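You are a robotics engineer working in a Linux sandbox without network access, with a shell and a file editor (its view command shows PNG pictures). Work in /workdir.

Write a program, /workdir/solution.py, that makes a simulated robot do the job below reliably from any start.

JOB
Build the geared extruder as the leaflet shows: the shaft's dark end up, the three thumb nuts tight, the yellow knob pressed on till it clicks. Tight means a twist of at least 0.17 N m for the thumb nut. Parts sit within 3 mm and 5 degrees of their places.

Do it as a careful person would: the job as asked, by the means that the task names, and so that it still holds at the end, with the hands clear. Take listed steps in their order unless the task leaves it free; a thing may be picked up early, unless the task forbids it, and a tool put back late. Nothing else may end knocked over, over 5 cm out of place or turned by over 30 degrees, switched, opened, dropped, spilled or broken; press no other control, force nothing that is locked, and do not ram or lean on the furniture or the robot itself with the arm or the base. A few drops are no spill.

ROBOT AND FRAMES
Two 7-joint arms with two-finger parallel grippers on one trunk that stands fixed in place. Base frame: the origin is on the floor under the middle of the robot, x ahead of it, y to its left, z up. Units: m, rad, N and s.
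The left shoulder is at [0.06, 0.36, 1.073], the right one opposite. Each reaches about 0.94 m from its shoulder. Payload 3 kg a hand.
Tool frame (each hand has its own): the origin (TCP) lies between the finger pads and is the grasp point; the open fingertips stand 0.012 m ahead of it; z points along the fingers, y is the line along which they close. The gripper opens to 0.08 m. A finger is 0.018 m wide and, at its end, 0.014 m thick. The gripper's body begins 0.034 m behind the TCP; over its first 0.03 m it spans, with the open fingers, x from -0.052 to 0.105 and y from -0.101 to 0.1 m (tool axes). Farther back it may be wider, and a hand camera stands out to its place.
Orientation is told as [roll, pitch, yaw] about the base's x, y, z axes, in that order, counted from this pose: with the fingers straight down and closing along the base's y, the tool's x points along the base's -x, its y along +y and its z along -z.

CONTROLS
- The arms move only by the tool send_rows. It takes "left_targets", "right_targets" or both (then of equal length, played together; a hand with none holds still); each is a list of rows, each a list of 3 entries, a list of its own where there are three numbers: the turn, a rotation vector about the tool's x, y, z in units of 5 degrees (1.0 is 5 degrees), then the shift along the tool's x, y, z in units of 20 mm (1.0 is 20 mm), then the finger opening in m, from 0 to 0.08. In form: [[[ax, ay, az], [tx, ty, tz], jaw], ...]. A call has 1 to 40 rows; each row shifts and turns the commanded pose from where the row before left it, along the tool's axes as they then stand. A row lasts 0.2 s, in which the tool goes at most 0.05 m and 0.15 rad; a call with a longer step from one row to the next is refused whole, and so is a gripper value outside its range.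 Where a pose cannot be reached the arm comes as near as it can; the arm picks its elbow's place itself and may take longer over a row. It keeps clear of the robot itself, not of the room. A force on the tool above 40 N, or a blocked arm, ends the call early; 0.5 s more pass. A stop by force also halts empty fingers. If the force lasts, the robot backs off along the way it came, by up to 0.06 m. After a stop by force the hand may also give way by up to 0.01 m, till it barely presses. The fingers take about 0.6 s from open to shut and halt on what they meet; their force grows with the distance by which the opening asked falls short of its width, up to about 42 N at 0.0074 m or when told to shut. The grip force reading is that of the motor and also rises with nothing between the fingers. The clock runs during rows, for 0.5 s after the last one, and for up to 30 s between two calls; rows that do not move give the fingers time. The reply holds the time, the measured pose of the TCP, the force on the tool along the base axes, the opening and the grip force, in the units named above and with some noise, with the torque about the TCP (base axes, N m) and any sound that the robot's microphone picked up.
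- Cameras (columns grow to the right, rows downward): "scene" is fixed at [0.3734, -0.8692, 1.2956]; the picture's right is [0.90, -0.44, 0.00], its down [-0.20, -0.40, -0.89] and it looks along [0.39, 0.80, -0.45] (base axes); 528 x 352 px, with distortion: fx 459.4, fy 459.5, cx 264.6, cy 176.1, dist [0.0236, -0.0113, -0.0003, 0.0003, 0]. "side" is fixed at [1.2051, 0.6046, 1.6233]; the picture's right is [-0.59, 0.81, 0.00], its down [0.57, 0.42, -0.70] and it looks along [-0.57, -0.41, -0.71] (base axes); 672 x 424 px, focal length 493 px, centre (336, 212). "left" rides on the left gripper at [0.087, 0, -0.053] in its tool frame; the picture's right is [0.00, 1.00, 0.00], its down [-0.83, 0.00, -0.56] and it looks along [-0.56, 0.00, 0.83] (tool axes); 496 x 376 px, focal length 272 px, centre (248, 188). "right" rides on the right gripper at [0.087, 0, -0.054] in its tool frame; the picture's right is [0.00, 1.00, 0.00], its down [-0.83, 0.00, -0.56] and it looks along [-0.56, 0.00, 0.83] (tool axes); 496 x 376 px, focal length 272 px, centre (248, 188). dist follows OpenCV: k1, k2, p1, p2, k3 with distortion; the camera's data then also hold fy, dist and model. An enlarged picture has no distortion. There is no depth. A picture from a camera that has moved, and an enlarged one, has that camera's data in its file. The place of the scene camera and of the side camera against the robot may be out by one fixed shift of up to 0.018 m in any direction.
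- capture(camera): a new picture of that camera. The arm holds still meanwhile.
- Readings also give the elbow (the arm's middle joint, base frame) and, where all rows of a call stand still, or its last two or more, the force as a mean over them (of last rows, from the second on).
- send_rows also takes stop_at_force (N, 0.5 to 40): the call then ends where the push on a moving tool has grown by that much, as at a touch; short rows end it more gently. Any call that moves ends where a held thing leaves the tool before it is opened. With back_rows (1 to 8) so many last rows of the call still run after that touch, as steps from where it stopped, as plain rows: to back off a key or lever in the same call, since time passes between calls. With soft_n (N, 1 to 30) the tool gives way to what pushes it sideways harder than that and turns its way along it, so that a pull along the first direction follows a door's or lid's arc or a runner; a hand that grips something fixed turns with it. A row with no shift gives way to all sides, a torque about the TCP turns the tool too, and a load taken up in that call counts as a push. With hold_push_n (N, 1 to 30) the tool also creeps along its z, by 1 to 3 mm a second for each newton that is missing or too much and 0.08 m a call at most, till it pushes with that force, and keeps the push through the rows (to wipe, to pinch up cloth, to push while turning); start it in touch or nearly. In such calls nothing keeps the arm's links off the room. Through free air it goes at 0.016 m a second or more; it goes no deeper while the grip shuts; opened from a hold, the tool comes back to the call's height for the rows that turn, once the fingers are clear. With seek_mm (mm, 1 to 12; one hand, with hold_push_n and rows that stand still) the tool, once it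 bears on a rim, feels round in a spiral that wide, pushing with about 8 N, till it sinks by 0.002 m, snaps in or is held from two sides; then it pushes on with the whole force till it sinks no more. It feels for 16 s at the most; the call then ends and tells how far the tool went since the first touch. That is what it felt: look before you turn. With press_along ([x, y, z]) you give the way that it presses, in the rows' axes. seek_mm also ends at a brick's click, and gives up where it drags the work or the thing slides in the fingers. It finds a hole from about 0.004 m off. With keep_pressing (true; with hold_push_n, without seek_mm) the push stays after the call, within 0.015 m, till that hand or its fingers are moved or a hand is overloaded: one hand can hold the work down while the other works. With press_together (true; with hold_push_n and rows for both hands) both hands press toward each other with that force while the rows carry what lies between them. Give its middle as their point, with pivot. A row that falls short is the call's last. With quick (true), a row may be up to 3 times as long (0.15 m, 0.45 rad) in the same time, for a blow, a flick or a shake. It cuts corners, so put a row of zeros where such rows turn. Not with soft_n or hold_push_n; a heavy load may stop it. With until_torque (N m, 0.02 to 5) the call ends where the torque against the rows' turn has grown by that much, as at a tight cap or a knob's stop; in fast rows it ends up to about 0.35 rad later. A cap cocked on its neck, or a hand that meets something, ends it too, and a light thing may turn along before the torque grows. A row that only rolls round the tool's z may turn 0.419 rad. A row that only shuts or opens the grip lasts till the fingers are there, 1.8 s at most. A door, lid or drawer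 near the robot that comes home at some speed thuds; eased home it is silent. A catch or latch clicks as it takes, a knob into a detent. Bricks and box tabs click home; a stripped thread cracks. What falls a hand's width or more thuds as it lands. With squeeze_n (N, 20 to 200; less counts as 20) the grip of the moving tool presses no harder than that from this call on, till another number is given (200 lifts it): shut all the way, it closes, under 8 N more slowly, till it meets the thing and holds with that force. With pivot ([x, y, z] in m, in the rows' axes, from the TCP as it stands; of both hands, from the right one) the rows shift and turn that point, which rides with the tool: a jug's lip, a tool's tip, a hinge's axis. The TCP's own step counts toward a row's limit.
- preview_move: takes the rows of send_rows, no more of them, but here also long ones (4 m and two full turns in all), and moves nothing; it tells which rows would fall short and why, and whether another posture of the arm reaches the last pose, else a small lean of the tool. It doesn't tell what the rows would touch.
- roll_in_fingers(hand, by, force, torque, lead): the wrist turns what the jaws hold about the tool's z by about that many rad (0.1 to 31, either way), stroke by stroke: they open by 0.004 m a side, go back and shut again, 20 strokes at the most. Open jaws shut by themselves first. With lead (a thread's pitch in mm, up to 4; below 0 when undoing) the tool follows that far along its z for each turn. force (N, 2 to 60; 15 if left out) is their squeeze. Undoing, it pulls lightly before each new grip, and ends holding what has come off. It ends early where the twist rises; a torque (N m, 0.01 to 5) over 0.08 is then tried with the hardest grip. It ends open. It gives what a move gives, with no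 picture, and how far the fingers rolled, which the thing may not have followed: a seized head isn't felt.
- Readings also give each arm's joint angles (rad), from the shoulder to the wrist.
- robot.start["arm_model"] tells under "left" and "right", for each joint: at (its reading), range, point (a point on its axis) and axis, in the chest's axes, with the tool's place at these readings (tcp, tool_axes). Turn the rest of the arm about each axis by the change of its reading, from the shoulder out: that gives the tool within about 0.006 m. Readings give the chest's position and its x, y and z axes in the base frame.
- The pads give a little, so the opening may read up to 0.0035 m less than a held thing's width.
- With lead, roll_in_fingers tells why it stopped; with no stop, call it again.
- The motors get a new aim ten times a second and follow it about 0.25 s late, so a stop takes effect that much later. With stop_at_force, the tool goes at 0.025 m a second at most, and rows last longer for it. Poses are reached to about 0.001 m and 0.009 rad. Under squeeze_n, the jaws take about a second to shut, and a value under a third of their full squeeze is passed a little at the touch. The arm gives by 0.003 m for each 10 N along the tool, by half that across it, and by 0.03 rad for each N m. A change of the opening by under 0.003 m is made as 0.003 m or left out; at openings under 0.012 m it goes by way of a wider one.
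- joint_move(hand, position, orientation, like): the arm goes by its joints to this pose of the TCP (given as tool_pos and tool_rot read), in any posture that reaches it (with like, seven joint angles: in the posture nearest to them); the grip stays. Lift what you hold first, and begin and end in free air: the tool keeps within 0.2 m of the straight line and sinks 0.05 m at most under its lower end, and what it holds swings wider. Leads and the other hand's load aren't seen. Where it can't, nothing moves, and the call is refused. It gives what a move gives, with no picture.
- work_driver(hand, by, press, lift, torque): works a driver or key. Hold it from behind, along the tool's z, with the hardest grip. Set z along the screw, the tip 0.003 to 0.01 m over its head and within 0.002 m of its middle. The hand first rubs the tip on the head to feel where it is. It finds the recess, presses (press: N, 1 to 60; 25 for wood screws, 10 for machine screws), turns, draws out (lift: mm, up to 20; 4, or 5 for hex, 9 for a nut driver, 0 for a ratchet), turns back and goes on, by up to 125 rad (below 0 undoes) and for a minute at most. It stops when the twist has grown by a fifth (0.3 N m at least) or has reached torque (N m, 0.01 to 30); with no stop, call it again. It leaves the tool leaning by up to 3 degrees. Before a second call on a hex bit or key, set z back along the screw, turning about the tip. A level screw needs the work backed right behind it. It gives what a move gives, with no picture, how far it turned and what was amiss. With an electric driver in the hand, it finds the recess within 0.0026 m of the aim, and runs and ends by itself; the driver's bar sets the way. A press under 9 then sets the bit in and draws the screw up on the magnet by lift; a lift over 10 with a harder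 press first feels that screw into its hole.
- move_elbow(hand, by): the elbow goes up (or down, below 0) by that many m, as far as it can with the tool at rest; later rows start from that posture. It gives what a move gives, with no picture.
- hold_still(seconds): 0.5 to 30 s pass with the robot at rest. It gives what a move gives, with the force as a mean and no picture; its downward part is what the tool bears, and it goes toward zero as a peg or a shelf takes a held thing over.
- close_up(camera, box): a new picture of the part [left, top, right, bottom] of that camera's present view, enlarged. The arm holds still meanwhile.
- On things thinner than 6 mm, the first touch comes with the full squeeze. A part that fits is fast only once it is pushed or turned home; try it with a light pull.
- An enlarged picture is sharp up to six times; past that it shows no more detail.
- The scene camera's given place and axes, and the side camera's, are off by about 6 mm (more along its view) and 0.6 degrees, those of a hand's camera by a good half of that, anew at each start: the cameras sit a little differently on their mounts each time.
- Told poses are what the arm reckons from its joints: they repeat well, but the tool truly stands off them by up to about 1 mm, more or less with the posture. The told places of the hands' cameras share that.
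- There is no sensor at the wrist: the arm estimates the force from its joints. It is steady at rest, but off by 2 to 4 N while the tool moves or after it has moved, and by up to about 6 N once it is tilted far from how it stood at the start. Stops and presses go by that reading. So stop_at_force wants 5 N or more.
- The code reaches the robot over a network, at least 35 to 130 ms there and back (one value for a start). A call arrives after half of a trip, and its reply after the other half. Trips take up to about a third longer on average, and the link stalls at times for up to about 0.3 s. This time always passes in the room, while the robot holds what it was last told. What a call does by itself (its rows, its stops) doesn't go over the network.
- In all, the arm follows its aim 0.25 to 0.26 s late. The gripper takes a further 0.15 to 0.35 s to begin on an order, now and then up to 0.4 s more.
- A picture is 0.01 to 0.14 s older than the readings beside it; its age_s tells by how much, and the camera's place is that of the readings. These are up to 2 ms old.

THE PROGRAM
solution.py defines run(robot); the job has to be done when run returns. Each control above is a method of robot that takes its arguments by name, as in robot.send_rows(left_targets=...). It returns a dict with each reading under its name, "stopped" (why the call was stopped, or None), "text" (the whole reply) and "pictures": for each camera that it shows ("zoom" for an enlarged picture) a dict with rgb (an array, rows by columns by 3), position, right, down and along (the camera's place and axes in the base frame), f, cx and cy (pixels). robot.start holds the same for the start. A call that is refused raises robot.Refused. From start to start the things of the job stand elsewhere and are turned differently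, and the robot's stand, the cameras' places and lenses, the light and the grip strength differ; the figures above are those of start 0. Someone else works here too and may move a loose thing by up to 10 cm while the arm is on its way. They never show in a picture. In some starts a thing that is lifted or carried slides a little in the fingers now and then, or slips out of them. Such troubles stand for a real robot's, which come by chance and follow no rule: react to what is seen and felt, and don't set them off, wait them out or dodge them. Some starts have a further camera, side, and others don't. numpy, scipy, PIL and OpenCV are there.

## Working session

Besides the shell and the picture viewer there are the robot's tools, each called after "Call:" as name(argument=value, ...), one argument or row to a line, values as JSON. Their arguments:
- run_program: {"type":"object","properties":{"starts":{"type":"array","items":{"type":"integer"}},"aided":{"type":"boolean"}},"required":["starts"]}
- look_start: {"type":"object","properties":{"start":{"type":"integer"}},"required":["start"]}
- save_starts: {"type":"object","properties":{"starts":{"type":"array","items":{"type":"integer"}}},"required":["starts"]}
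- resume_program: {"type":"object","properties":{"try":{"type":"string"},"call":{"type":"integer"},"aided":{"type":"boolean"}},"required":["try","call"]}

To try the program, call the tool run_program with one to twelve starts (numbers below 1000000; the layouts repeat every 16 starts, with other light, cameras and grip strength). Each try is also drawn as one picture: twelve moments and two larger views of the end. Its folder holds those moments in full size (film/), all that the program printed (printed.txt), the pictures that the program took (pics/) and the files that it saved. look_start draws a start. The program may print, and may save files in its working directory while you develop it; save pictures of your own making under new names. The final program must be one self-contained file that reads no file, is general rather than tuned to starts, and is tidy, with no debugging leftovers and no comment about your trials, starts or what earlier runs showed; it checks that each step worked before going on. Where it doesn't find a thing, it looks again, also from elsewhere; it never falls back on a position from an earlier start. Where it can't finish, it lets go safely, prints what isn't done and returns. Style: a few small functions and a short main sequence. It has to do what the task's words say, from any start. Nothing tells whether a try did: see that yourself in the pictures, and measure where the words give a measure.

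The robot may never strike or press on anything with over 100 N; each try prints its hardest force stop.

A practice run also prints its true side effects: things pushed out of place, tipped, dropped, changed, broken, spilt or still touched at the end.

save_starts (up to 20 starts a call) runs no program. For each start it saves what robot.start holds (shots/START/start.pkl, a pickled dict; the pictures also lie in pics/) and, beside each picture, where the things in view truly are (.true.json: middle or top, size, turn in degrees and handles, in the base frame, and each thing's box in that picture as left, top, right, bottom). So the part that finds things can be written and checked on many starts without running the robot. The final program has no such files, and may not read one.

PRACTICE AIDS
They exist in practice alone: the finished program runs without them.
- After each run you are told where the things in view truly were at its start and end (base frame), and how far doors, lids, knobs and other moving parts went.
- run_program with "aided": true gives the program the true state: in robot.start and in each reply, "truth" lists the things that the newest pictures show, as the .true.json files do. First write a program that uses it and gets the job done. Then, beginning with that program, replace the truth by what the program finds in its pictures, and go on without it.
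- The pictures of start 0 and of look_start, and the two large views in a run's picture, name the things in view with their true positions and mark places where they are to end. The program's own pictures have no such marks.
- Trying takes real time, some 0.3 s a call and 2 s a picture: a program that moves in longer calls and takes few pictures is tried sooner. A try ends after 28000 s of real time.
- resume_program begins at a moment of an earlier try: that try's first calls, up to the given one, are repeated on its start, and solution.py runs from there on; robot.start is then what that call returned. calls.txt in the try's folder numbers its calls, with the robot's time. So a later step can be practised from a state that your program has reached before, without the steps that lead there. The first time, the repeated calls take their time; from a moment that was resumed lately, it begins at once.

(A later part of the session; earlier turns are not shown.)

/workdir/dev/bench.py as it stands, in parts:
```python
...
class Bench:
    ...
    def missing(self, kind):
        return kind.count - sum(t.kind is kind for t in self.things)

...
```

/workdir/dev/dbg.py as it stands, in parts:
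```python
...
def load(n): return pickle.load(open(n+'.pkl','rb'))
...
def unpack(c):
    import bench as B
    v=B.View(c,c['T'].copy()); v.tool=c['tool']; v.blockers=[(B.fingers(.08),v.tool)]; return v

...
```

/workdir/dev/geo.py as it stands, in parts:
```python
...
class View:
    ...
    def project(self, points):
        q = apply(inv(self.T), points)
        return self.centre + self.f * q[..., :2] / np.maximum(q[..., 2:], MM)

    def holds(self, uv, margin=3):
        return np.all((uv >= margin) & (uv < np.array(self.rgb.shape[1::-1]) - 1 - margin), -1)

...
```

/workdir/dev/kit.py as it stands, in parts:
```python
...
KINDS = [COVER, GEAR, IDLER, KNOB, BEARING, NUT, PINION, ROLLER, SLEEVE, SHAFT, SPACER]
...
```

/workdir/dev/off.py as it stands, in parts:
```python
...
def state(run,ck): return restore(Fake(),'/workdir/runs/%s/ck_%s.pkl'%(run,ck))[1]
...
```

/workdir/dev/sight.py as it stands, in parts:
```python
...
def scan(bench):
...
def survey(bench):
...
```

```bash
cd /workdir; sed -n 300,570p dev/work.py; cat dev/main.py; cat dev/stub.py
```

```text
        glide(arm, raised(tool, -.4 * MM), (0, entry), lean)
        note(arm, 'slid', tool)  #D
        check_grip(bench)
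        depths = np.maximum(arm.tool[2, 3] - 3 * MM, tool[2, 3] + slack * np.array([.6, .6, 1, 1, 1, 1, 1]))
        if arm.tool[2, 3] > depths[0] and not feel_round(arm, depths, goal[:3, 3], wobble) or height_over(arm, tool) < slack:
            break
        tool = pose(-(Z + lean) * height_over(arm, tool)) @ arm.tool
    return height_over(arm, tool) < max(slack, entry - 5 * MM)


def insert(bench, goal, seat):
    arm = bench.hold.arm
    for _ in range(3):
        views = look_at_base(bench, arm, goal @ inv(bench.hold.offset))
        lean = lean_of(bench, seat, views)
        check_hold(bench)
        goal = best_goal(bench, *seat_goals(bench, seat), like=arm.aim)
        if goal is None:
            raise Trouble("it has turned in the fingers")
        height = (inv(bench.base.T) @ goal)[2, 3]
        rest = seat.tight * MM if seat.tight else height
        target = pose((rest - height) * Z + lean * rest) @ goal
        print('   lean', lean * seat.entry, 'drop %.1f' % (height / MM - seat.at[2]))  #D
        bench.travel(arm, bench.aloft(arm, target @ inv(bench.hold.offset)))
        if slide_down(bench, target, seat.entry * MM - rest, lean) or seat.entry == 0:
            return
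        if rise(arm, .02, 15) and is_held(bench):
            return
    raise Trouble("it does not slide on")


def fasten(bench, seat):
    arm, thing, offset, _ = bench.hold
    axis = (arm.tool @ offset)[:3, 3]
    if seat.kind is NUT:
        arm.press(4, [turned(arm.tool, a, axis) for a in np.linspace(0, FIRST_TURN, 12)])
        note(arm, 'started', seat_pose(bench, seat) @ inv(offset))  #D
    if seat.tight:
        centre = seat_pose(bench, seat)[:3, 3] + offset_of(bench, bench.mounted(COVER), seat.at)
        arm.move(pose(sideways(centre - axis) * (seat.kind is BEARING)) @ arm.tool)
        arm.shove(27, 9 * MM if seat.kind is BEARING else 0)
        note(arm, 'shoved', pose(centre - (arm.tool @ offset)[:3, 3]) @ arm.tool)  #D
    release(bench)


def misfit(bench, thing, seat):
    """How far a part stands beside its seat and above it, and its tilt."""
    T = inv(bench.base.T) @ thing.T
    T = T @ pose(thing.kind.height * Z) @ FLIP if thing.kind.reversible and T[2, 2] < 0 else T
    off = T[:3, 3] - np.array(seat.at) * MM
    turn = abs(heading_of(T)) if len(thing.kind.spins) == 1 else 0
    return norm(off[:2]), off[2], max(tilt_of(T), turn)


def is_started(bench, thing, seat):
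    beside, proud, tilt = misfit(bench, thing, seat)
    room = (seat.entry - seat.at[2] + 2.5) * MM if seat.straddle is not None or seat.kind is NUT else 2.4 * MM
    return beside < 3.5 * MM and -2.4 * MM < proud < room and tilt < (.6 if seat.tight else .25)


def look_at_seat(bench, thing, seat):
    arm, home = bench.arm, seat_pose(bench, seat)
    if not seat.kind.reversible and len(seat.kind.spins) > 1:
        home = home @ pose(turn=heading_of(inv(home) @ thing.T) * Z)
    believed, thing.T, thing.seat = inv(home) @ thing.T, home, seat
    views = look_at_base(bench, arm, pose(home[:3, 3], arm.aim[:3, :3]), .07)
    guesses = [thing.T @ believed] + [raised(thing.T, h * MM) for h in np.arange(0, seat.entry - seat.at[2] + 2, 3)]
    thing.T, score = bench.measure(thing, views, (.001, .001, .003, .05, .05, .1), (.003, .003, .0015), guesses)
    print('   seated at', (inv(bench.base.T) @ thing.T)[:3, 3] / MM - seat.at)  #D
    if score < .45 or not is_started(bench, thing, seat):
        raise Trouble("it is not in its place")
    return misfit(bench, thing, seat)[1]


def plan_push(bench, thing, seat):
    top = raised(seat_pose(bench, seat), thing.kind.height)
    tools = (top @ rotations(48)[:, None] @ POKES).reshape(-1, 4, 4)
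    room, rolled = bench.room(top[:3, 3], thing), (tools[:, 2, 1] / .03) ** 2
    options = [(*room.cheapest(raised(tools, 2.5 * MM), seat.straddle * MM, effort(arm, tools, .15) + rolled, 60, .2 * MM), arm) for arm in bench.arms]
    cost, k, arm = min(options, key=lambda option: option[0])
    if k is None:
        raise Trouble("no way to press it")
    print('   push', arm.name, 'cost %.1f' % cost, 'pitch %.0f roll %.1f' % (np.degrees(np.arcsin(tools[k][2, 0])), np.degrees(tools[k][2, 1])), 'stretch %.3f' % arm.posture(tools[k])[0])  #D
    return arm, inv(bench.base.T) @ tools[k]


def push_home(bench, thing, seat, force):
    arm, local = plan_push(bench, thing, seat)
    views = look_at_base(bench, arm, bench.base.T @ local, .07)
    thing.T = bench.measure(thing, views, (.001, .03))[0]
    host = bench.mounted(IDLER if seat.host is IDLER else COVER) if seat.host else None
    tool = pose(offset_of(bench, host, seat.at) if host else np.zeros(3)) @ bench.base.T @ local
    astray = thing.middle - apply(tool @ inv(local), np.array(seat.at) * MM + thing.kind.shape.middle)
    arm.grip(seat.straddle * MM, squeeze_n=20)
    landing, tip = pose(astray - .5 * MM * Z) @ tool, max(0, (seat.entry - seat.at[2]) * MM - thing.kind.height - astray[2])
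    line_up(arm, landing, tip + MM)
    glide(arm, landing, (0, tip))
    note(arm, 'landed', tool)  #D
    rub = [arm.braced(pose(swing - share * sideways(astray)) @ arm.aim, 11 * share) for swing, share in zip(RUB, [.3, .6] + [1] * len(RUB))]
    arm.press(12, [arm.aim] * 2 + rub)
    note(arm, 'rubbed', tool)  #D
    arm.shove(force, height_over(arm, tool) / 2)
    note(arm, 'pushed', tool)  #D
    arm.move(raised(arm.aim, .04), step=.008)


def widest_stroke(bench, thing, seat):
    home, room, best = seat_pose(bench, seat), bench.room(thing.middle, thing), (-np.inf,)
    for pitch, arm in product(PITCHES[abs(PITCHES) < .55], bench.arms):
        deep = [g for g in grasps_of(NUT, NUT.grips[0], pitch) if apply(g.tool, FINGERTIP * Z)[2] < 7 * MM]
        for grasp in deep[:6]:
            tools = home @ rotations(36) @ grasp.tool
            free = arm.strain(tools) < .6
            if free.any():
                free[free] = room.clearance(tools[free], grasp.width + 8 * MM) > 1.5 * MM
            for last in range(36):
                steps = min(np.argmin(np.r_[np.roll(free, -last), False]) - 1, 23)
                merit = steps - grasp.cost - (pitch / .25) ** 2
                if merit > best[0]:
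                    best = merit, arm, grasp, (last + steps) * LOBE / 3, steps * LOBE / 3
    return best[1:]


def stroke(arm, first, axis, angle, jaw):
    sweep = [turned(first, a, axis) for a in np.linspace(0, -angle, int(angle / .28) + 2)]
    arm.aim = pose(.7 * (arm.tool - arm.aim)[:3, 3]) @ arm.aim
    centring = arm.rows(sweep[:1], 3)
    for arm.jaw, before, poses in ((0., centring, sweep[1:]), (jaw, [], sweep[-2::-1])):
        stopped = arm.send(before + [STILL + [arm.jaw]] + arm.rows(poses, 3), quick=True, squeeze_n=NUT_SQUEEZE, steer=False)
        if not arm.jaw and arm.width < NUT.grips[0].width * MM - .0055:
            raise Trouble("the fingers missed the nut")
        if stopped and arm.jaw:
            arm.move(first)
    note(arm, 'stroked', first)  #D


def screw_down(bench, thing, seat):
    arm, grasp, start, span = widest_stroke(bench, thing, seat)
    print('   strokes', arm.name, 'span %.0f' % np.degrees(span), 'pitch %.0f' % np.degrees(np.pi - tilt_of(grasp.tool)), grasp.tool[:3, 3] / MM)  #D
    jaw, seen = grasp.width + .008, []
    look_at_base(bench, arm, seat_pose(bench, seat) @ pose(turn=start * Z) @ grasp.tool, jaw)
    for _ in range(30):
        home = seat_pose(bench, seat)
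        thing.T[:2, 3] = home[:2, 3]
        thing.T, score = bench.measure(thing, [bench.view(arm, thing.extent(.008))], (.0004, .0004, .002, .01, .01, .2), (0, 0, .003))
        proud, turn = (thing.T - home)[2, 3], (start - heading_of(inv(home) @ thing.T)) % LOBE
        tell('nut', proud / MM, np.degrees(turn), score, (thing.T - home)[:2, 3] / MM, arm)  #D
        if score < .3:
            raise Trouble("the nut is not on its post")
        seen.append((turn * 2 * np.pi / LOBE, proud))
        turns, rises = np.diff(seen[-3:], axis=0).T
        if len(seen) > 2 and np.cos(turns).min() > .3 and rises.sum() > -.5 * MM:
            return rise(arm, .03)
        first, angle = home @ pose(turn=(start - turn) * Z) @ grasp.tool, max(LOBE, (span - turn) // LOBE * LOBE)
        if glide(arm, first) and height_over(arm, first) > 3 * MM:
            raise Trouble("the fingers cannot get round the nut")
        for _ in range(int(np.clip(proud / THREAD_PITCH * 2 * np.pi / angle, 1, 4)) - 1):
            stroke(arm, first, home[:3, 3], angle, jaw)
        stroke(arm, first, home[:3, 3], max(1.5 * LOBE, angle - LOBE / 2), jaw)
        track_base(bench, [bench.view(arm, bench.base.extent(.004))])
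    raise Trouble("the nut turns without getting tight")


def finish(bench, thing, seat, clicks):
    proud = look_at_seat(bench, thing, seat)
    if seat.kind is NUT:
        screw_down(bench, thing, seat)
        proud = look_at_seat(bench, thing, seat)
    for force in (28, 33, 37, 37) if seat.straddle is not None else ():
        if proud > 1.25 * MM or seat.kind is KNOB and bench.clicks == clicks:
            push_home(bench, thing, seat, force)
            proud = look_at_seat(bench, thing, seat)
    if proud > 2.4 * MM:
        raise Trouble("it stands %.0f mm proud" % (proud / MM))
    if seat.kind is KNOB and bench.clicks == clicks:
        raise Trouble("it has not clicked")


def bring(bench, thing, seat):
    for _ in range(6):
        plan, direct = choose_plan(bench, thing, seat)
        tell('plan', plan, direct, bench, thing)  #D
        expected, plan = plan.start, size_up(bench, thing, plan)
        if norm((plan.start - expected)[:3, 2]) > .12:
            continue
        pick(bench, thing, plan)
        if direct:
            insert(bench, plan.goal, seat)
            return fasten(bench, seat)
        set_down(bench, plan.goal)
        if tilt_of(plan.goal) > .1 and not inspect(bench, thing):
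            break
    raise Trouble("it does not come to stand upright")


def put_aside(bench):
    arm, thing, offset, _ = bench.hold
    spot, held = pose(free_spot(bench, thing)), thing.kind.resting(arm.tool @ offset)
    goals = np.vstack([spot @ rotations(24) @ T for T in (thing.kind.resting(np.eye(4)), held)])
    goal = best_goal(bench, goals, np.repeat((0, 10), 24), like=arm.aim)
    set_down(bench, spot @ held if goal is None else goal)


def let_go(bench):
    if bench.hold and is_held(bench):
        with suppress(Trouble):
            put_aside(bench)
    if bench.hold:
        arm, thing, offset, _ = bench.hold
        drop = bench.base.T[2, 3] + BOARD_TOP * MM - apply(arm.tool @ offset, thing.kind.cloud)[:, 2].min()
        if is_held(bench):
            arm.move(raised(arm.aim, drop - .01), step=.004, stop_at_force=8)
            release(bench)
        else:
            thing.T, bench.hold = raised(arm.tool @ offset, drop if drop < -.03 else 0), None
    for arm in bench.arms:
        if arm.jaw < arm.width - .002:
            arm.grip(arm.width + .006)


def find_again(bench, thing):
    thing.seat, before = None, thing.middle
    with suppress(Trouble):
        track_base(bench, views_round(bench, bench.base))
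    unmoved = inspect(bench, thing) and norm(thing.middle - before) < .003
    thing.failures = thing.failures + 1 if unmoved else 0
    if thing.failures > 2:
        bench.things.remove(thing)
        bench.decoys.append(thing.middle)


def next_part(bench, seat):
    for _ in range(3):
        if bench.missing(seat.kind):
            survey(bench)
        loose = [t for t in bench.things if t.kind is seat.kind and not t.seat]
        if loose:
            return min(loose, key=lambda t: norm(t.middle - seat_pose(bench, seat)[:3, 3]))
        bench.decoys.clear()


def mount(bench, seat, tries=8):
    thing, clicks = None, bench.clicks
    for _ in range(tries):
        try:
            let_go(bench)
            if thing in bench.things:
                find_again(bench, thing)
            thing = next_part(bench, seat)
            if not thing:
                break
            if not is_started(bench, thing, seat):
                bring(bench, thing, seat)
            return finish(bench, thing, seat, clicks)
        except Trouble as trouble:
            print("The %s: %s." % (seat.kind.name, trouble))
    raise Trouble("the %s %s" % (seat.kind.name, "could not be mounted" if thing else "is not in sight"))


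def get_ready(bench, tries=3):
    for _ in range(tries):
        try:
            bench.base = find_base(bench)
            for arm in bench.arms[::-1]:
                bench.calibrate(arm)
            bench.heading = bench.base.T[:3, :3]
            return survey(bench)
        except Trouble as trouble:
            print("Looking round: %s." % trouble)
    raise Trouble("the kit could not be made out")
from work import *


def stand_back(bench):
    with suppress(Trouble):
        let_go(bench)
    for arm in bench.arms:
        with suppress(Trouble):
            bench.park(arm)


def run(robot):
    bench, left = Bench(robot), list(STEPS)
    try:
        get_ready(bench)
        while left:
            mount(bench, left[0])
            left.pop(0)
        print("The extruder is built.")
    except (Trouble, robot.Refused) as trouble:
        print("Stopped: %s. Not mounted: %s." % (trouble, ", ".join(seat.kind.name for seat in left)))
    stand_back(bench)
import sys; sys.path.insert(0,'/workdir/dev')
from dbg import drive
def run(robot):
    drive(robot, tries=8, minutes=170)
```

```bash
cd /workdir; sed -n 150,210p dev/sight.py; cat dev/dbg.py; cat dev/lg; nproc; free -g
```

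```text
        found = examine(bench, thing, views)
        keep_views(thing, views, found, 0, bench.neighbours(thing))  #D
        thing.T = found.T
        if found.score < CHANCE or norm(thing.middle - before) < .006:
            break
    if found.score > .54 and found.weight > 12 and not clashes(bench, thing):
        bench.things.append(thing)
    return thing in bench.things


def is_taken(bench, point):
    return any(norm((apply(t.T, t.kind.cloud) - point)[:, :2], axis=1).min() < .006 for t in bench.standing())


def sightings(bench, kind, views, spots, rounds, search):
    for _ in range(rounds):
        found = []
        for spot in spots:
            near = sorted((v for v in views if v.holds(v.project(spot), 10)), key=lambda v: norm(v.project(spot) - v.centre))[:4]
            if near:
                found.append(search(bench, near, kind, spot, kind.shape.radius))
            if len(found) == kind.count + 5 or sum(s.score > SURE - .04 and tilt_of(s.T) < .2 for s in found) == bench.missing(kind):
                break
        yield from sorted(found, key=lambda s: -s.weight)


def in_the_open(bench, kind, views):
    spots, doubtful = spots_of(kind, views, apply(bench.board, level(-520, 520, -200, 152, BOARD_TOP))), []
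    for s in sightings(bench, kind, views, (spot for spot in spots if not is_taken(bench, spot)), 5, locate):
        if is_taken(bench, apply(s.T, kind.shape.middle)):
            continue
        if s.score > .45:
            yield s
        elif s.score > .28:
            doubtful.append(s)
    yield from sorted(doubtful, key=lambda s: -s.score)[:5]


def among_others(bench, kind):
    """Sightings on, behind and under the assembly and the larger loose parts."""
    for host in [t for t in bench.standing() if t.kind in (BASE, GEAR, IDLER, COVER) and not t.seat]:
        views, corners = views_round(bench, host), apply(inv(bench.board), host.extent(.012)) / MM
        (x0, y0, z0), (x1, y1, z1) = corners.min(0), corners.max(0)
        floors = [spots_of(kind, views, apply(bench.board, level(x0, x1, y0, y1, z))) for z in (BOARD_TOP, *np.arange(z0 + 26, z1, 19))]
        spots = (spot for spot in chain(*zip_longest(*floors)) if spot is not None)
        yield from (s for s in sightings(bench, kind, views, spots, 3 if host is bench.base else 1, seek) if s.score > .42)


def survey(bench):
    views = scan(bench)
    keep_views(bench.base, views)  #D
    for search, kind in product((partial(in_the_open, views=views), among_others), KINDS):
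        for s in search(bench, kind) if bench.missing(kind) else ():
            thing = Thing(kind, s.T)
            if not clashes(bench, thing) and inspect(bench, thing) and not bench.missing(kind):
                break
import os
for k in ('OMP_NUM_THREADS','OPENBLAS_NUM_THREADS'): os.environ[k]='1'
import sys; sys.path.insert(0,'/workdir/dev')
import pickle, numpy as np, cv2
from PIL import Image
def load(n): return pickle.load(open(n+'.pkl','rb'))
def camT(c):
    from scipy.spatial.transform import Rotation
    T=np.eye(4); T[:3,:3]=Rotation.from_matrix(np.c_[c['right'],c['down'],c['along']]).as_matrix(); T[:3,3]=c['position']; return T
def overlay(view,items,s=2,gain=1.3,rot=True,text=None,others=()):
    im=cv2.resize(np.clip(view.rgb*float(gain),0,255).astype('u1'),None,fx=s,fy=s,interpolation=cv2.INTER_CUBIC)
    for j,(shape,T) in enumerate(items):
        k,uv,al,w=view.outline(shape,T,others)[:4]
        for p in uv: cv2.circle(im,tuple(np.round(((p+.5)*s-.5)*16).astype(int)),int(8*s**.7),[(255,0,255),(0,255,0),(0,128,255)][j%3],-1,cv2.LINE_AA,4)
    im=np.ascontiguousarray(im[::-1,::-1]) if rot else im
    if text: cv2.putText(im,text,(4,16),0,.55,(0,0,0),3); cv2.putText(im,text,(4,16),0,.55,(255,255,255),1)
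    return im
def tile(ims,out='/workdir/pics/a.png',cols=3):
    w=max(i.shape[1] for i in ims); h=max(i.shape[0] for i in ims)
    W=np.zeros((h*((len(ims)+cols-1)//cols),w*cols,3),'u1')
    for k,i in enumerate(ims): W[h*(k//cols):h*(k//cols)+i.shape[0],w*(k%cols):w*(k%cols)+i.shape[1]]=i
    Image.fromarray(W).save(out)
def tune(G,build,params,views,Ts,fixed=(),rounds=6,blurs=(.5,.5,.3,.3,.2,.2,.12,.12,.12,.12),pose_spread=(.004,.05)):
    """refine the dimensions of a parametric shape; every view has its own pose"""
    params=dict(params); free=[k for k in params if k not in fixed]
    for blur in blurs:
        S=build(**params); n=len(free); A=np.eye(n)/(1.)**2; b=np.zeros(n); D=[]
        from scipy.spatial import cKDTree
        for key in free:
            S2=build(**{**params,key:params[key]+.02})
            _,i=cKDTree(np.c_[S2.points,S2.tangents*1e-3,S2.n1*1e-3,S2.n2*1e-3]).query(np.c_[S.points,S.tangents*1e-3,S.n1*1e-3,S.n2*1e-3])
            d=S2.points[i]-S.points; d-=S.tangents*np.sum(d*S.tangents,1)[:,None]; d[np.linalg.norm(d,axis=1)>1e-4]=0
            D.append(d/.02)
        D=np.array(D); keep=[]; sc=[]
        for v,T in zip(views,Ts):
            k=v.outline(S,T)[0]; J,m,w,hit,tot=G.normal_terms(v,S,T,blur*1e-3)[:5]; sc.append(hit/tot)
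            Jp=np.einsum('pnk,nk->np',D[:,k]@T[:3,:3].T,J[:,:3])
            H=J.T@(J*w[:,None])+np.diag(np.repeat(pose_spread,3)**-2.); B=J.T@(Jp*w[:,None]); g=J.T@(w*m); Hi=np.linalg.inv(H)
            A+=Jp.T@(Jp*w[:,None])-B.T@Hi@B; b+=Jp.T@(w*m)-B.T@Hi@g; keep.append((Hi,B,g))
        x=np.linalg.solve(A,b)
        for j,key in enumerate(free): params[key]+=x[j]
        Ts=[G.nudged(T,Hi@(g-B@x)) for T,(Hi,B,g) in zip(Ts,keep)]
    sd=np.sqrt(np.diag(np.linalg.inv(A)))
    print({k:'%.2f(%.2f)'%(params[k],s) for k,s in zip(free,sd)},np.round(sc,2))
    return params,Ts
def keep(arm,name,*a):
    c=dict(arm.picture(*a)); c['hand']=arm.name; c['tool']=arm.tool; c['width']=arm.width; c['mount']=arm.mount
    pickle.dump(c,open(name+'.pkl','wb')); Image.fromarray(c['rgb']).save(name+'.png'); return c
def show(arm,tag=''):
    r=arm.reading; h=arm.name
    print(tag,'t%.0f'%r['time_s'],np.round(np.array(r[h+'_tool_pos'])*1e3,1),r[h+'_tool_rot'],'F',r[h+'_force'],'T',r[h+'_wrist_torque'],'w',r[h+'_width'],r[h+'_grasp_force'],r['stopped'] or '')
COUNT=[0]
def trace(thing,views,T,score,others=(),shape=None):
    import geo as G
    COUNT[0]+=1
    name='f%03d_%s'%(COUNT[0],thing.kind.name.split()[-1])
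    print('    %s score %.2f moved %s turned %s at %s tilt %.1f'%(name,score,np.round((T-thing.T)[:3,3]*1e3,2),np.round(np.degrees(G.turn_of(T@np.linalg.inv(thing.T))),1),np.round(T[:3,3]*1e3,1),np.degrees(np.arccos(min(1,T[2,2])))))
    Image.fromarray(np.hstack([overlay(v,[(shape or thing.kind.shape,T)],s=1,text=name+' %.2f'%score,others=others) for v in views])).save(name+'.jpg',quality=90)
    if score<.6 or thing.kind.name!='base': pickle.dump(dict(views=[pack(v) for v in views],T0=thing.T,T=T,kind=thing.kind.name,score=score),open(name+'.pkl','wb'))
class Spy:
    def __init__(s,robot,verbose=True): s.robot=robot; s.start=robot.start; s.Refused=robot.Refused; s.n=0; s.last=robot.start; s.verbose=verbose
    def __getattr__(s,name):
        def f(**kw):
            r=getattr(s.robot,name)(**kw); s.n+=1
            if 'time_s' in r: s.last=r
            if 'time_s' in r:
                ex=[l for l in r['text'].splitlines() if not l.startswith(('time_s','left_','right_','chest','stopped','left j','right j','stops so far')) and name!='close_up']
                if ex: print('    [call %d says: %s]'%(s.n,' | '.join(ex)[:300]))
            if r.get('stopped'): print('    [call %d stopped: %s]'%(s.n,r['stopped'].replace('the force on the tool changed by as much as was asked','force').split('; the commanded')[0]))
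            return r
        return f
def checkpoint(b,robot,name):
    pickle.dump(dict(call=robot.n,trims=[a.trim for a in b.arms],mounts=[a.mount for a in b.arms],lens=[a.lens for a in b.arms],jaws=[a.jaw for a in b.arms],base=b.base.T,heading=b.heading,things=[(t.kind.name,t.T,t.seat and [s is t.seat for s in __import__("work").STEPS].index(True)+1) for t in b.things],last=robot.last),open('ck_%s.pkl'%name,'wb'))
    print('== checkpoint',name,'call',robot.n,'t %.0f'%robot.last['time_s'])

cv2.setNumThreads(1)
def restore(robot,path):
    import work as W
    c=pickle.load(open(path,'rb')); robot=Spy(robot); robot.n=c['call']
    st=dict(c['last']); st.update({k:v for k,v in robot.start.items() if k!='pictures'}); s0=pickle.load(open('/workdir/shots/0/start.pkl','rb'))
    st['arm_model']=s0['arm_model']; st['pictures']=dict(zip(('left','right'),c['lens'])); robot.start=robot.last=st
    b=W.Bench(robot); K={k.name:k for k in W.KINDS}
    for a,t,m,j in zip(b.arms,c['trims'],c['mounts'],c['jaws']): a.trim,a.mount,a.jaw=t,m,j
    b.base=W.Thing(W.BASE,c['base']); b.heading=c.get('heading')
    for n,T,s in c['things']:
        t=W.Thing(K[n],T); b.things.append(t)
        if s: t.seat=min((x for x in W.STEPS if x.kind is t.kind),key=lambda x:np.linalg.norm((np.linalg.inv(b.base.T)@T)[:3,3]*1e3-x.at))
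    b.arm=min(b.arms,key=lambda a:abs(a.tool[1,3]))
    return robot,b

def note(arm,tag,ref):
    import geo as G
    r=arm.reading; h=arm.name; t=r.get('text',''); t=t[:t.index('time_s')].strip() if 'time_s' in t else ''
    print('   %-8s'%tag,np.round((arm.tool-ref)[:3,3]*1e3,1),np.round(np.degrees(G.turn_of(arm.tool@np.linalg.inv(ref))),1),'F',r[h+'_force'],'w',r[h+'_width'],'g%.0f'%r[h+'_grasp_force'],'c%d t%.0f'%(arm.robot.n,r['time_s']),{k:v for k,v in r.items() if 'sound' in k} or '')
def pack(v): return dict(rgb=v.rgb,T=v.T,f=v.f,cx=v.centre[0]+.5,cy=v.centre[1]+.5,tool=v.tool)
def unpack(c):
    import bench as B
    v=B.View(c,c['T'].copy()); v.tool=c['tool']; v.blockers=[(B.fingers(.08),v.tool)]; return v

def crop(v,shape,T,text,others=(),size=200):
    im=overlay(v,[(shape,T)],s=1,others=others); h,w=im.shape[:2]; im=cv2.resize(im[:,(w-h)//2:(w+h)//2],(size,size),interpolation=cv2.INTER_AREA); cv2.putText(im,text,(2,12),0,.4,(255,255,255),1); return im
def keep_views(thing,views,found=None,likeness=0,others=()):
    import geo as G
    COUNT[0]+=1; name='v%03d_%s'%(COUNT[0],thing.kind.name.split()[-1] if found else 'scan')
    pickle.dump(dict(views=[pack(v) for v in views],T=thing.T,base=thing.T,kind=thing.kind.name,found=found and tuple(found)),open(name+'.pkl','wb'))
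    if found:
        T=found.T; print('    %s score %.2f like %.2f weight %.0f at %s tilt %.1f low %.1f'%(name,found.score,likeness,found.weight,np.round(G.apply(T,thing.kind.shape.middle)*1e3,1),np.degrees(np.arccos(min(1,T[2,2]))),G.apply(T,thing.kind.cloud)[:,2].min()*1e3-740))
        Image.fromarray(np.hstack([crop(v,thing.kind.shape,T,name+' %.2f'%found.score,others) for v in views])).save(name+'.jpg',quality=90)
def tell(what,*a):
    import geo as G
    if what=='plan':
        plan,direct,bench,thing=a; T=plan.grasp.tool; tl=np.linalg.inv(bench.base.T)@plan.goal@T; deg=lambda M:np.degrees(np.arccos(np.clip(M[2,2],-1,1)))
        print(thing.kind.name,'direct' if direct else 'staging',plan.arm.name,'cost %.1f g %.1f'%(plan.cost,plan.grasp.cost),'tilt %.0f>%.0f'%(deg(plan.start),deg(plan.goal)),'lean %.0f>%.0f'%(180-deg(plan.start@T),180-deg(plan.goal@T)),'w%.0f tcp'%(plan.grasp.width*1e3),np.round(T[:3,3]*1e3,1),'z %.1f'%((np.linalg.inv(bench.base.T)@plan.goal)[2,3]*1e3),'closing %.0f'%np.degrees(np.arctan2(tl[1,1],tl[0,1])),'post',np.round(plan.arm.posture(plan.start@T),2).tolist(),np.round(plan.arm.posture(plan.goal@T),2).tolist(),'call',getattr(plan.arm.robot,'n',0),'cpu %.0f'%__import__('time').process_time())
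    else: print('   nut left %.2f phase %.1f score %.2f'%a[:3],np.round(a[3],1),'c%d t%.0f'%(a[4].robot.n,a[4].reading['time_s']),__import__('time').strftime('%X'))
def droppy(b,steps,rng):
    """practice only: let the held part fall in mid flight, once in each of these steps"""
    import work as W
    fly=b.fly; todo={k:rng.choice([0,0,1]) for k in steps}
    def f(arm,goal,jaw=None):
        k=b.step
        if not b.hold or k not in todo: return fly(arm,goal,jaw)
        if todo[k]: todo[k]-=1; return fly(arm,goal,jaw)
        del todo[k]; send=arm.send
        def s(rows,**o):
            n=min(int(rng.uniform(.3,1)*len(rows)),max(0,len(rows)-4)); w=min(.08,arm.width+.012)
            send(rows[:n]+[r[:2]+[w] for r in rows[n:n+3]],**o); arm.send=send; arm.grip(0)
            print('SABOTAGE',b.hold.thing.kind.name,np.round((np.linalg.inv(b.base.T)@arm.tool)[:3,3]*1e3)); return 'dropped on purpose'
        arm.send=s; fly(arm,goal,jaw)
    b.fly=f
def drive(robot,resume=None,last=99,tries=3,minutes=70,drops=0):
    import work as W,time,traceback
    np.set_printoptions(precision=2,suppress=True,linewidth=190)
    sys.stdout=open('log.txt','w',buffering=1); print(time.strftime('%X')); t0=time.time()
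    try:
        if resume: robot,b=restore(robot,resume)
        else:
            robot=Spy(robot); b=W.Bench(robot); W.get_ready(b); print('missing',[k.name for k in W.KINDS if b.missing(k)]); checkpoint(b,robot,0)
        if drops:
            rng=np.random.default_rng(int(os.getcwd().split('start')[-1])); droppy(b,rng.choice(15,drops,replace=False),rng)
        for k in range(sum(bool(t.seat) for t in b.things),min(last,len(W.STEPS))):
            if time.time()-t0>minutes*60: print('OUT OF TIME'); break
            b.step=k; W.mount(b,W.STEPS[k],tries); checkpoint(b,robot,k+1); print('wall',time.strftime('%X'))
        else: print('ALL DONE')
    except Exception: print('FAILED',traceback.format_exc()[-900:])
    try:
        W.let_go(b)
        for a in b.arms: b.park(a)
    except Exception: print('LETGO',traceback.format_exc()[-500:])
    print(time.strftime('%X'),time.process_time())
#!/bin/bash
# compact log view: lg RUN [from-pattern]
sed -n "/${2:-checkpoint 0 }/,\$p" /workdir/runs/$1/log.txt | grep -v "_base score 0.[6-9]\|^wall\|at grasp\|stopped: stopped in row.*: force\]\|stops so far\|lifted\|costs\|lean \[0. 0. 0.\]" | sed 's/ turned \[[^]]*\] at \[[^]]*\]//; s/  */ /g; s/\[ /[/g; s/ cpu [0-9]*//; s/ t[0-9]* *$//; s/hand out of reach, approached as far as the arm can: row [0-9]* //; s/ (1 is at the shoulder)//; s/ like 0.00//; s/ (the readings are from after the stop)//' | cut -c1-150
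2
               total        used        free      shared  buff/cache   available
Mem:               3           0           3           0           0           3
Swap:              0           0           0
```

```bash
cd /workdir; python3 -m pyflakes solution.py 2>&1 | head; cat dev/off.py; cat dev/t_surv.py; ls runs | tail -30; ls runs/040_start*/ | head -30
```

```text
python3.13: No module named pyflakes
from dbg import *
import json,glob,time
import bench as B_, sight as S_, work as W_
B_.trace=S_.trace=W_.trace=S_.keep_views=lambda *a:None
from work import *
np.set_printoptions(precision=2,suppress=True,linewidth=190)
K={k.name:k for k in KINDS}
class Fake:
    start={}; Refused=Exception
def state(run,ck): return restore(Fake(),'/workdir/runs/%s/ck_%s.pkl'%(run,ck))[1]
def picview(b,run,n,arm,jaw=.08):
    p='/workdir/runs/%s/pics/%03d_zoom'%(run,n); c=json.load(open(p+'.json')); c['rgb']=np.array(Image.open(p+'.png').convert('RGB'))
    v=View(c,camera_pose(c)@arm.trim); v.tool=camera_pose(c)@inv(arm.mount); v.blockers=[(fingers(jaw),v.tool)]; return v
def desc(kind,T): return '%s tilt %.0f yaw %.0f'%(apply(T,kind.shape.middle)/MM,np.degrees(tilt_of(T)),np.degrees(heading_of(T)))
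from t_scan import *
import sight
def scan_in(run):
    c=pickle.load(open(sorted(glob.glob('/workdir/runs/%s/v*scan.pkl'%run))[0],'rb')); return c['base'],[unpack(v) for v in c['views']]
if __name__=='__main__':
  only=sys.argv[1].split(',')
  for run in sys.argv[2:]:
    s=int(run.split('start')[1]); base,views=scan_in(run); t0=time.time(); b=Bench(Robot(s)); b.base=Thing(BASE,base); log=[]; L=layout(s)
    if only!=['all']:
        for t in L:
            k,T=rough(t)
            if k is not BASE and k.name.split()[-1] not in only and b.missing(k) and all(norm(x.middle-t['centre'])>.005 for x in b.things): b.things.append(Thing(k,T))
    def inspect(b,t):
        d=min(norm(x['centre']-t.middle) for x in L if NAMES[x['name']] is t.kind)
        log.append(t.kind.name.split()[-1][:4]+('%.0f'%(d/MM) if d<.011 else '!')); return d<.011
    sight.inspect=inspect; sight.on_assembly=lambda *a:(); sight.scan=lambda b:views; sight.keep_views=lambda *a:0
    survey(b); print(s,' '.join(log),'MISSING',[k.name for k in KINDS if b.missing(k)],'%.0fs'%(time.time()-t0),flush=True)
037_start94
037_start95
038_start0
038_start1
039_start84
040_start103
040_start104
040_start108
040_start82
040_start85
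040_start86
040_start90
040_start91
040_start93
040_start95
040_start97
040_start99
041_start0
041_start1
041_start10
041_start12
041_start13
041_start14
041_start15
041_start2
041_start4
041_start7
041_start8
041_start9
042_start8
runs/040_start103/:
calls.txt
ck_0.pkl
ck_1.pkl
ck_10.pkl
ck_11.pkl
ck_12.pkl
ck_13.pkl
ck_14.pkl
ck_15.pkl
ck_2.pkl
ck_3.pkl
ck_4.pkl
ck_5.pkl
ck_6.pkl
ck_7.pkl
ck_8.pkl
ck_9.pkl
f001_base.jpg
f002_base.jpg
f003_base.jpg
f004_base.jpg
f005_base.jpg
f006_base.jpg
f007_base.jpg
f008_base.jpg
f009_base.jpg
f010_base.jpg
f011_base.jpg
f028_bearing.jpg
```

```bash
cd /workdir/dev; cat > t_s2.py <<'E'
from off import *
import sight
run=sys.argv[1]; b=state(run,0); truth=list(b.things); b.things=[]
c=pickle.load(open(sorted(glob.glob('/workdir/runs/%s/v*scan.pkl'%run))[0],'rb')); views=[unpack(v) for v in c['views']]
hide=sys.argv[2:] 
log=[]
def inspect(b,t):
    near=[x for x in truth if x.kind is t.kind and norm(x.middle-t.middle)<.012 and x not in b.things and x.kind.name not in hide]
    log.append(t.kind.name.split()[-1][:4]+('+' if near else '!'))
    if near: b.things.append(near[0])
    return bool(near)
def vr(b,t): return sorted((v for v in views if v.holds(v.project(t.middle),10)),key=lambda v:norm(v.project(t.middle)-v.centre))[:3]
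sight.inspect=inspect; sight.scan=lambda b:views; sight.views_round=vr
t0=time.time(); sight.survey(b); print(' '.join(log),[k.name for k in KINDS if b.missing(k)],time.time()-t0)
E
python3 t_s2.py 040_start103; timeout 500 python3 t_s2.py 040_start103 pinion; df -h /workdir | tail -1; du -sh /workdir/runs
```

```text
cove+ gear+ brid+ knob+ bear+ bear+ bear+ nut+ nut+ nut+ pini+ roll+ slee+ shaf+ spac+ [] 66.37481808662415
cove+ gear+ brid+ knob+ bear+ bear+ bear+ nut+ nut+ nut+ pini! roll+ slee+ shaf+ spac+ ['pinion'] 180.97697830200195
/dev/vda        252G  9.5G   72G  12% /
8.0G	/workdir/runs
```

```bash
cd /workdir; cp solution.py sol_built_043.py; cp dev/stub.py solution.py
```

```text
(no output)
```

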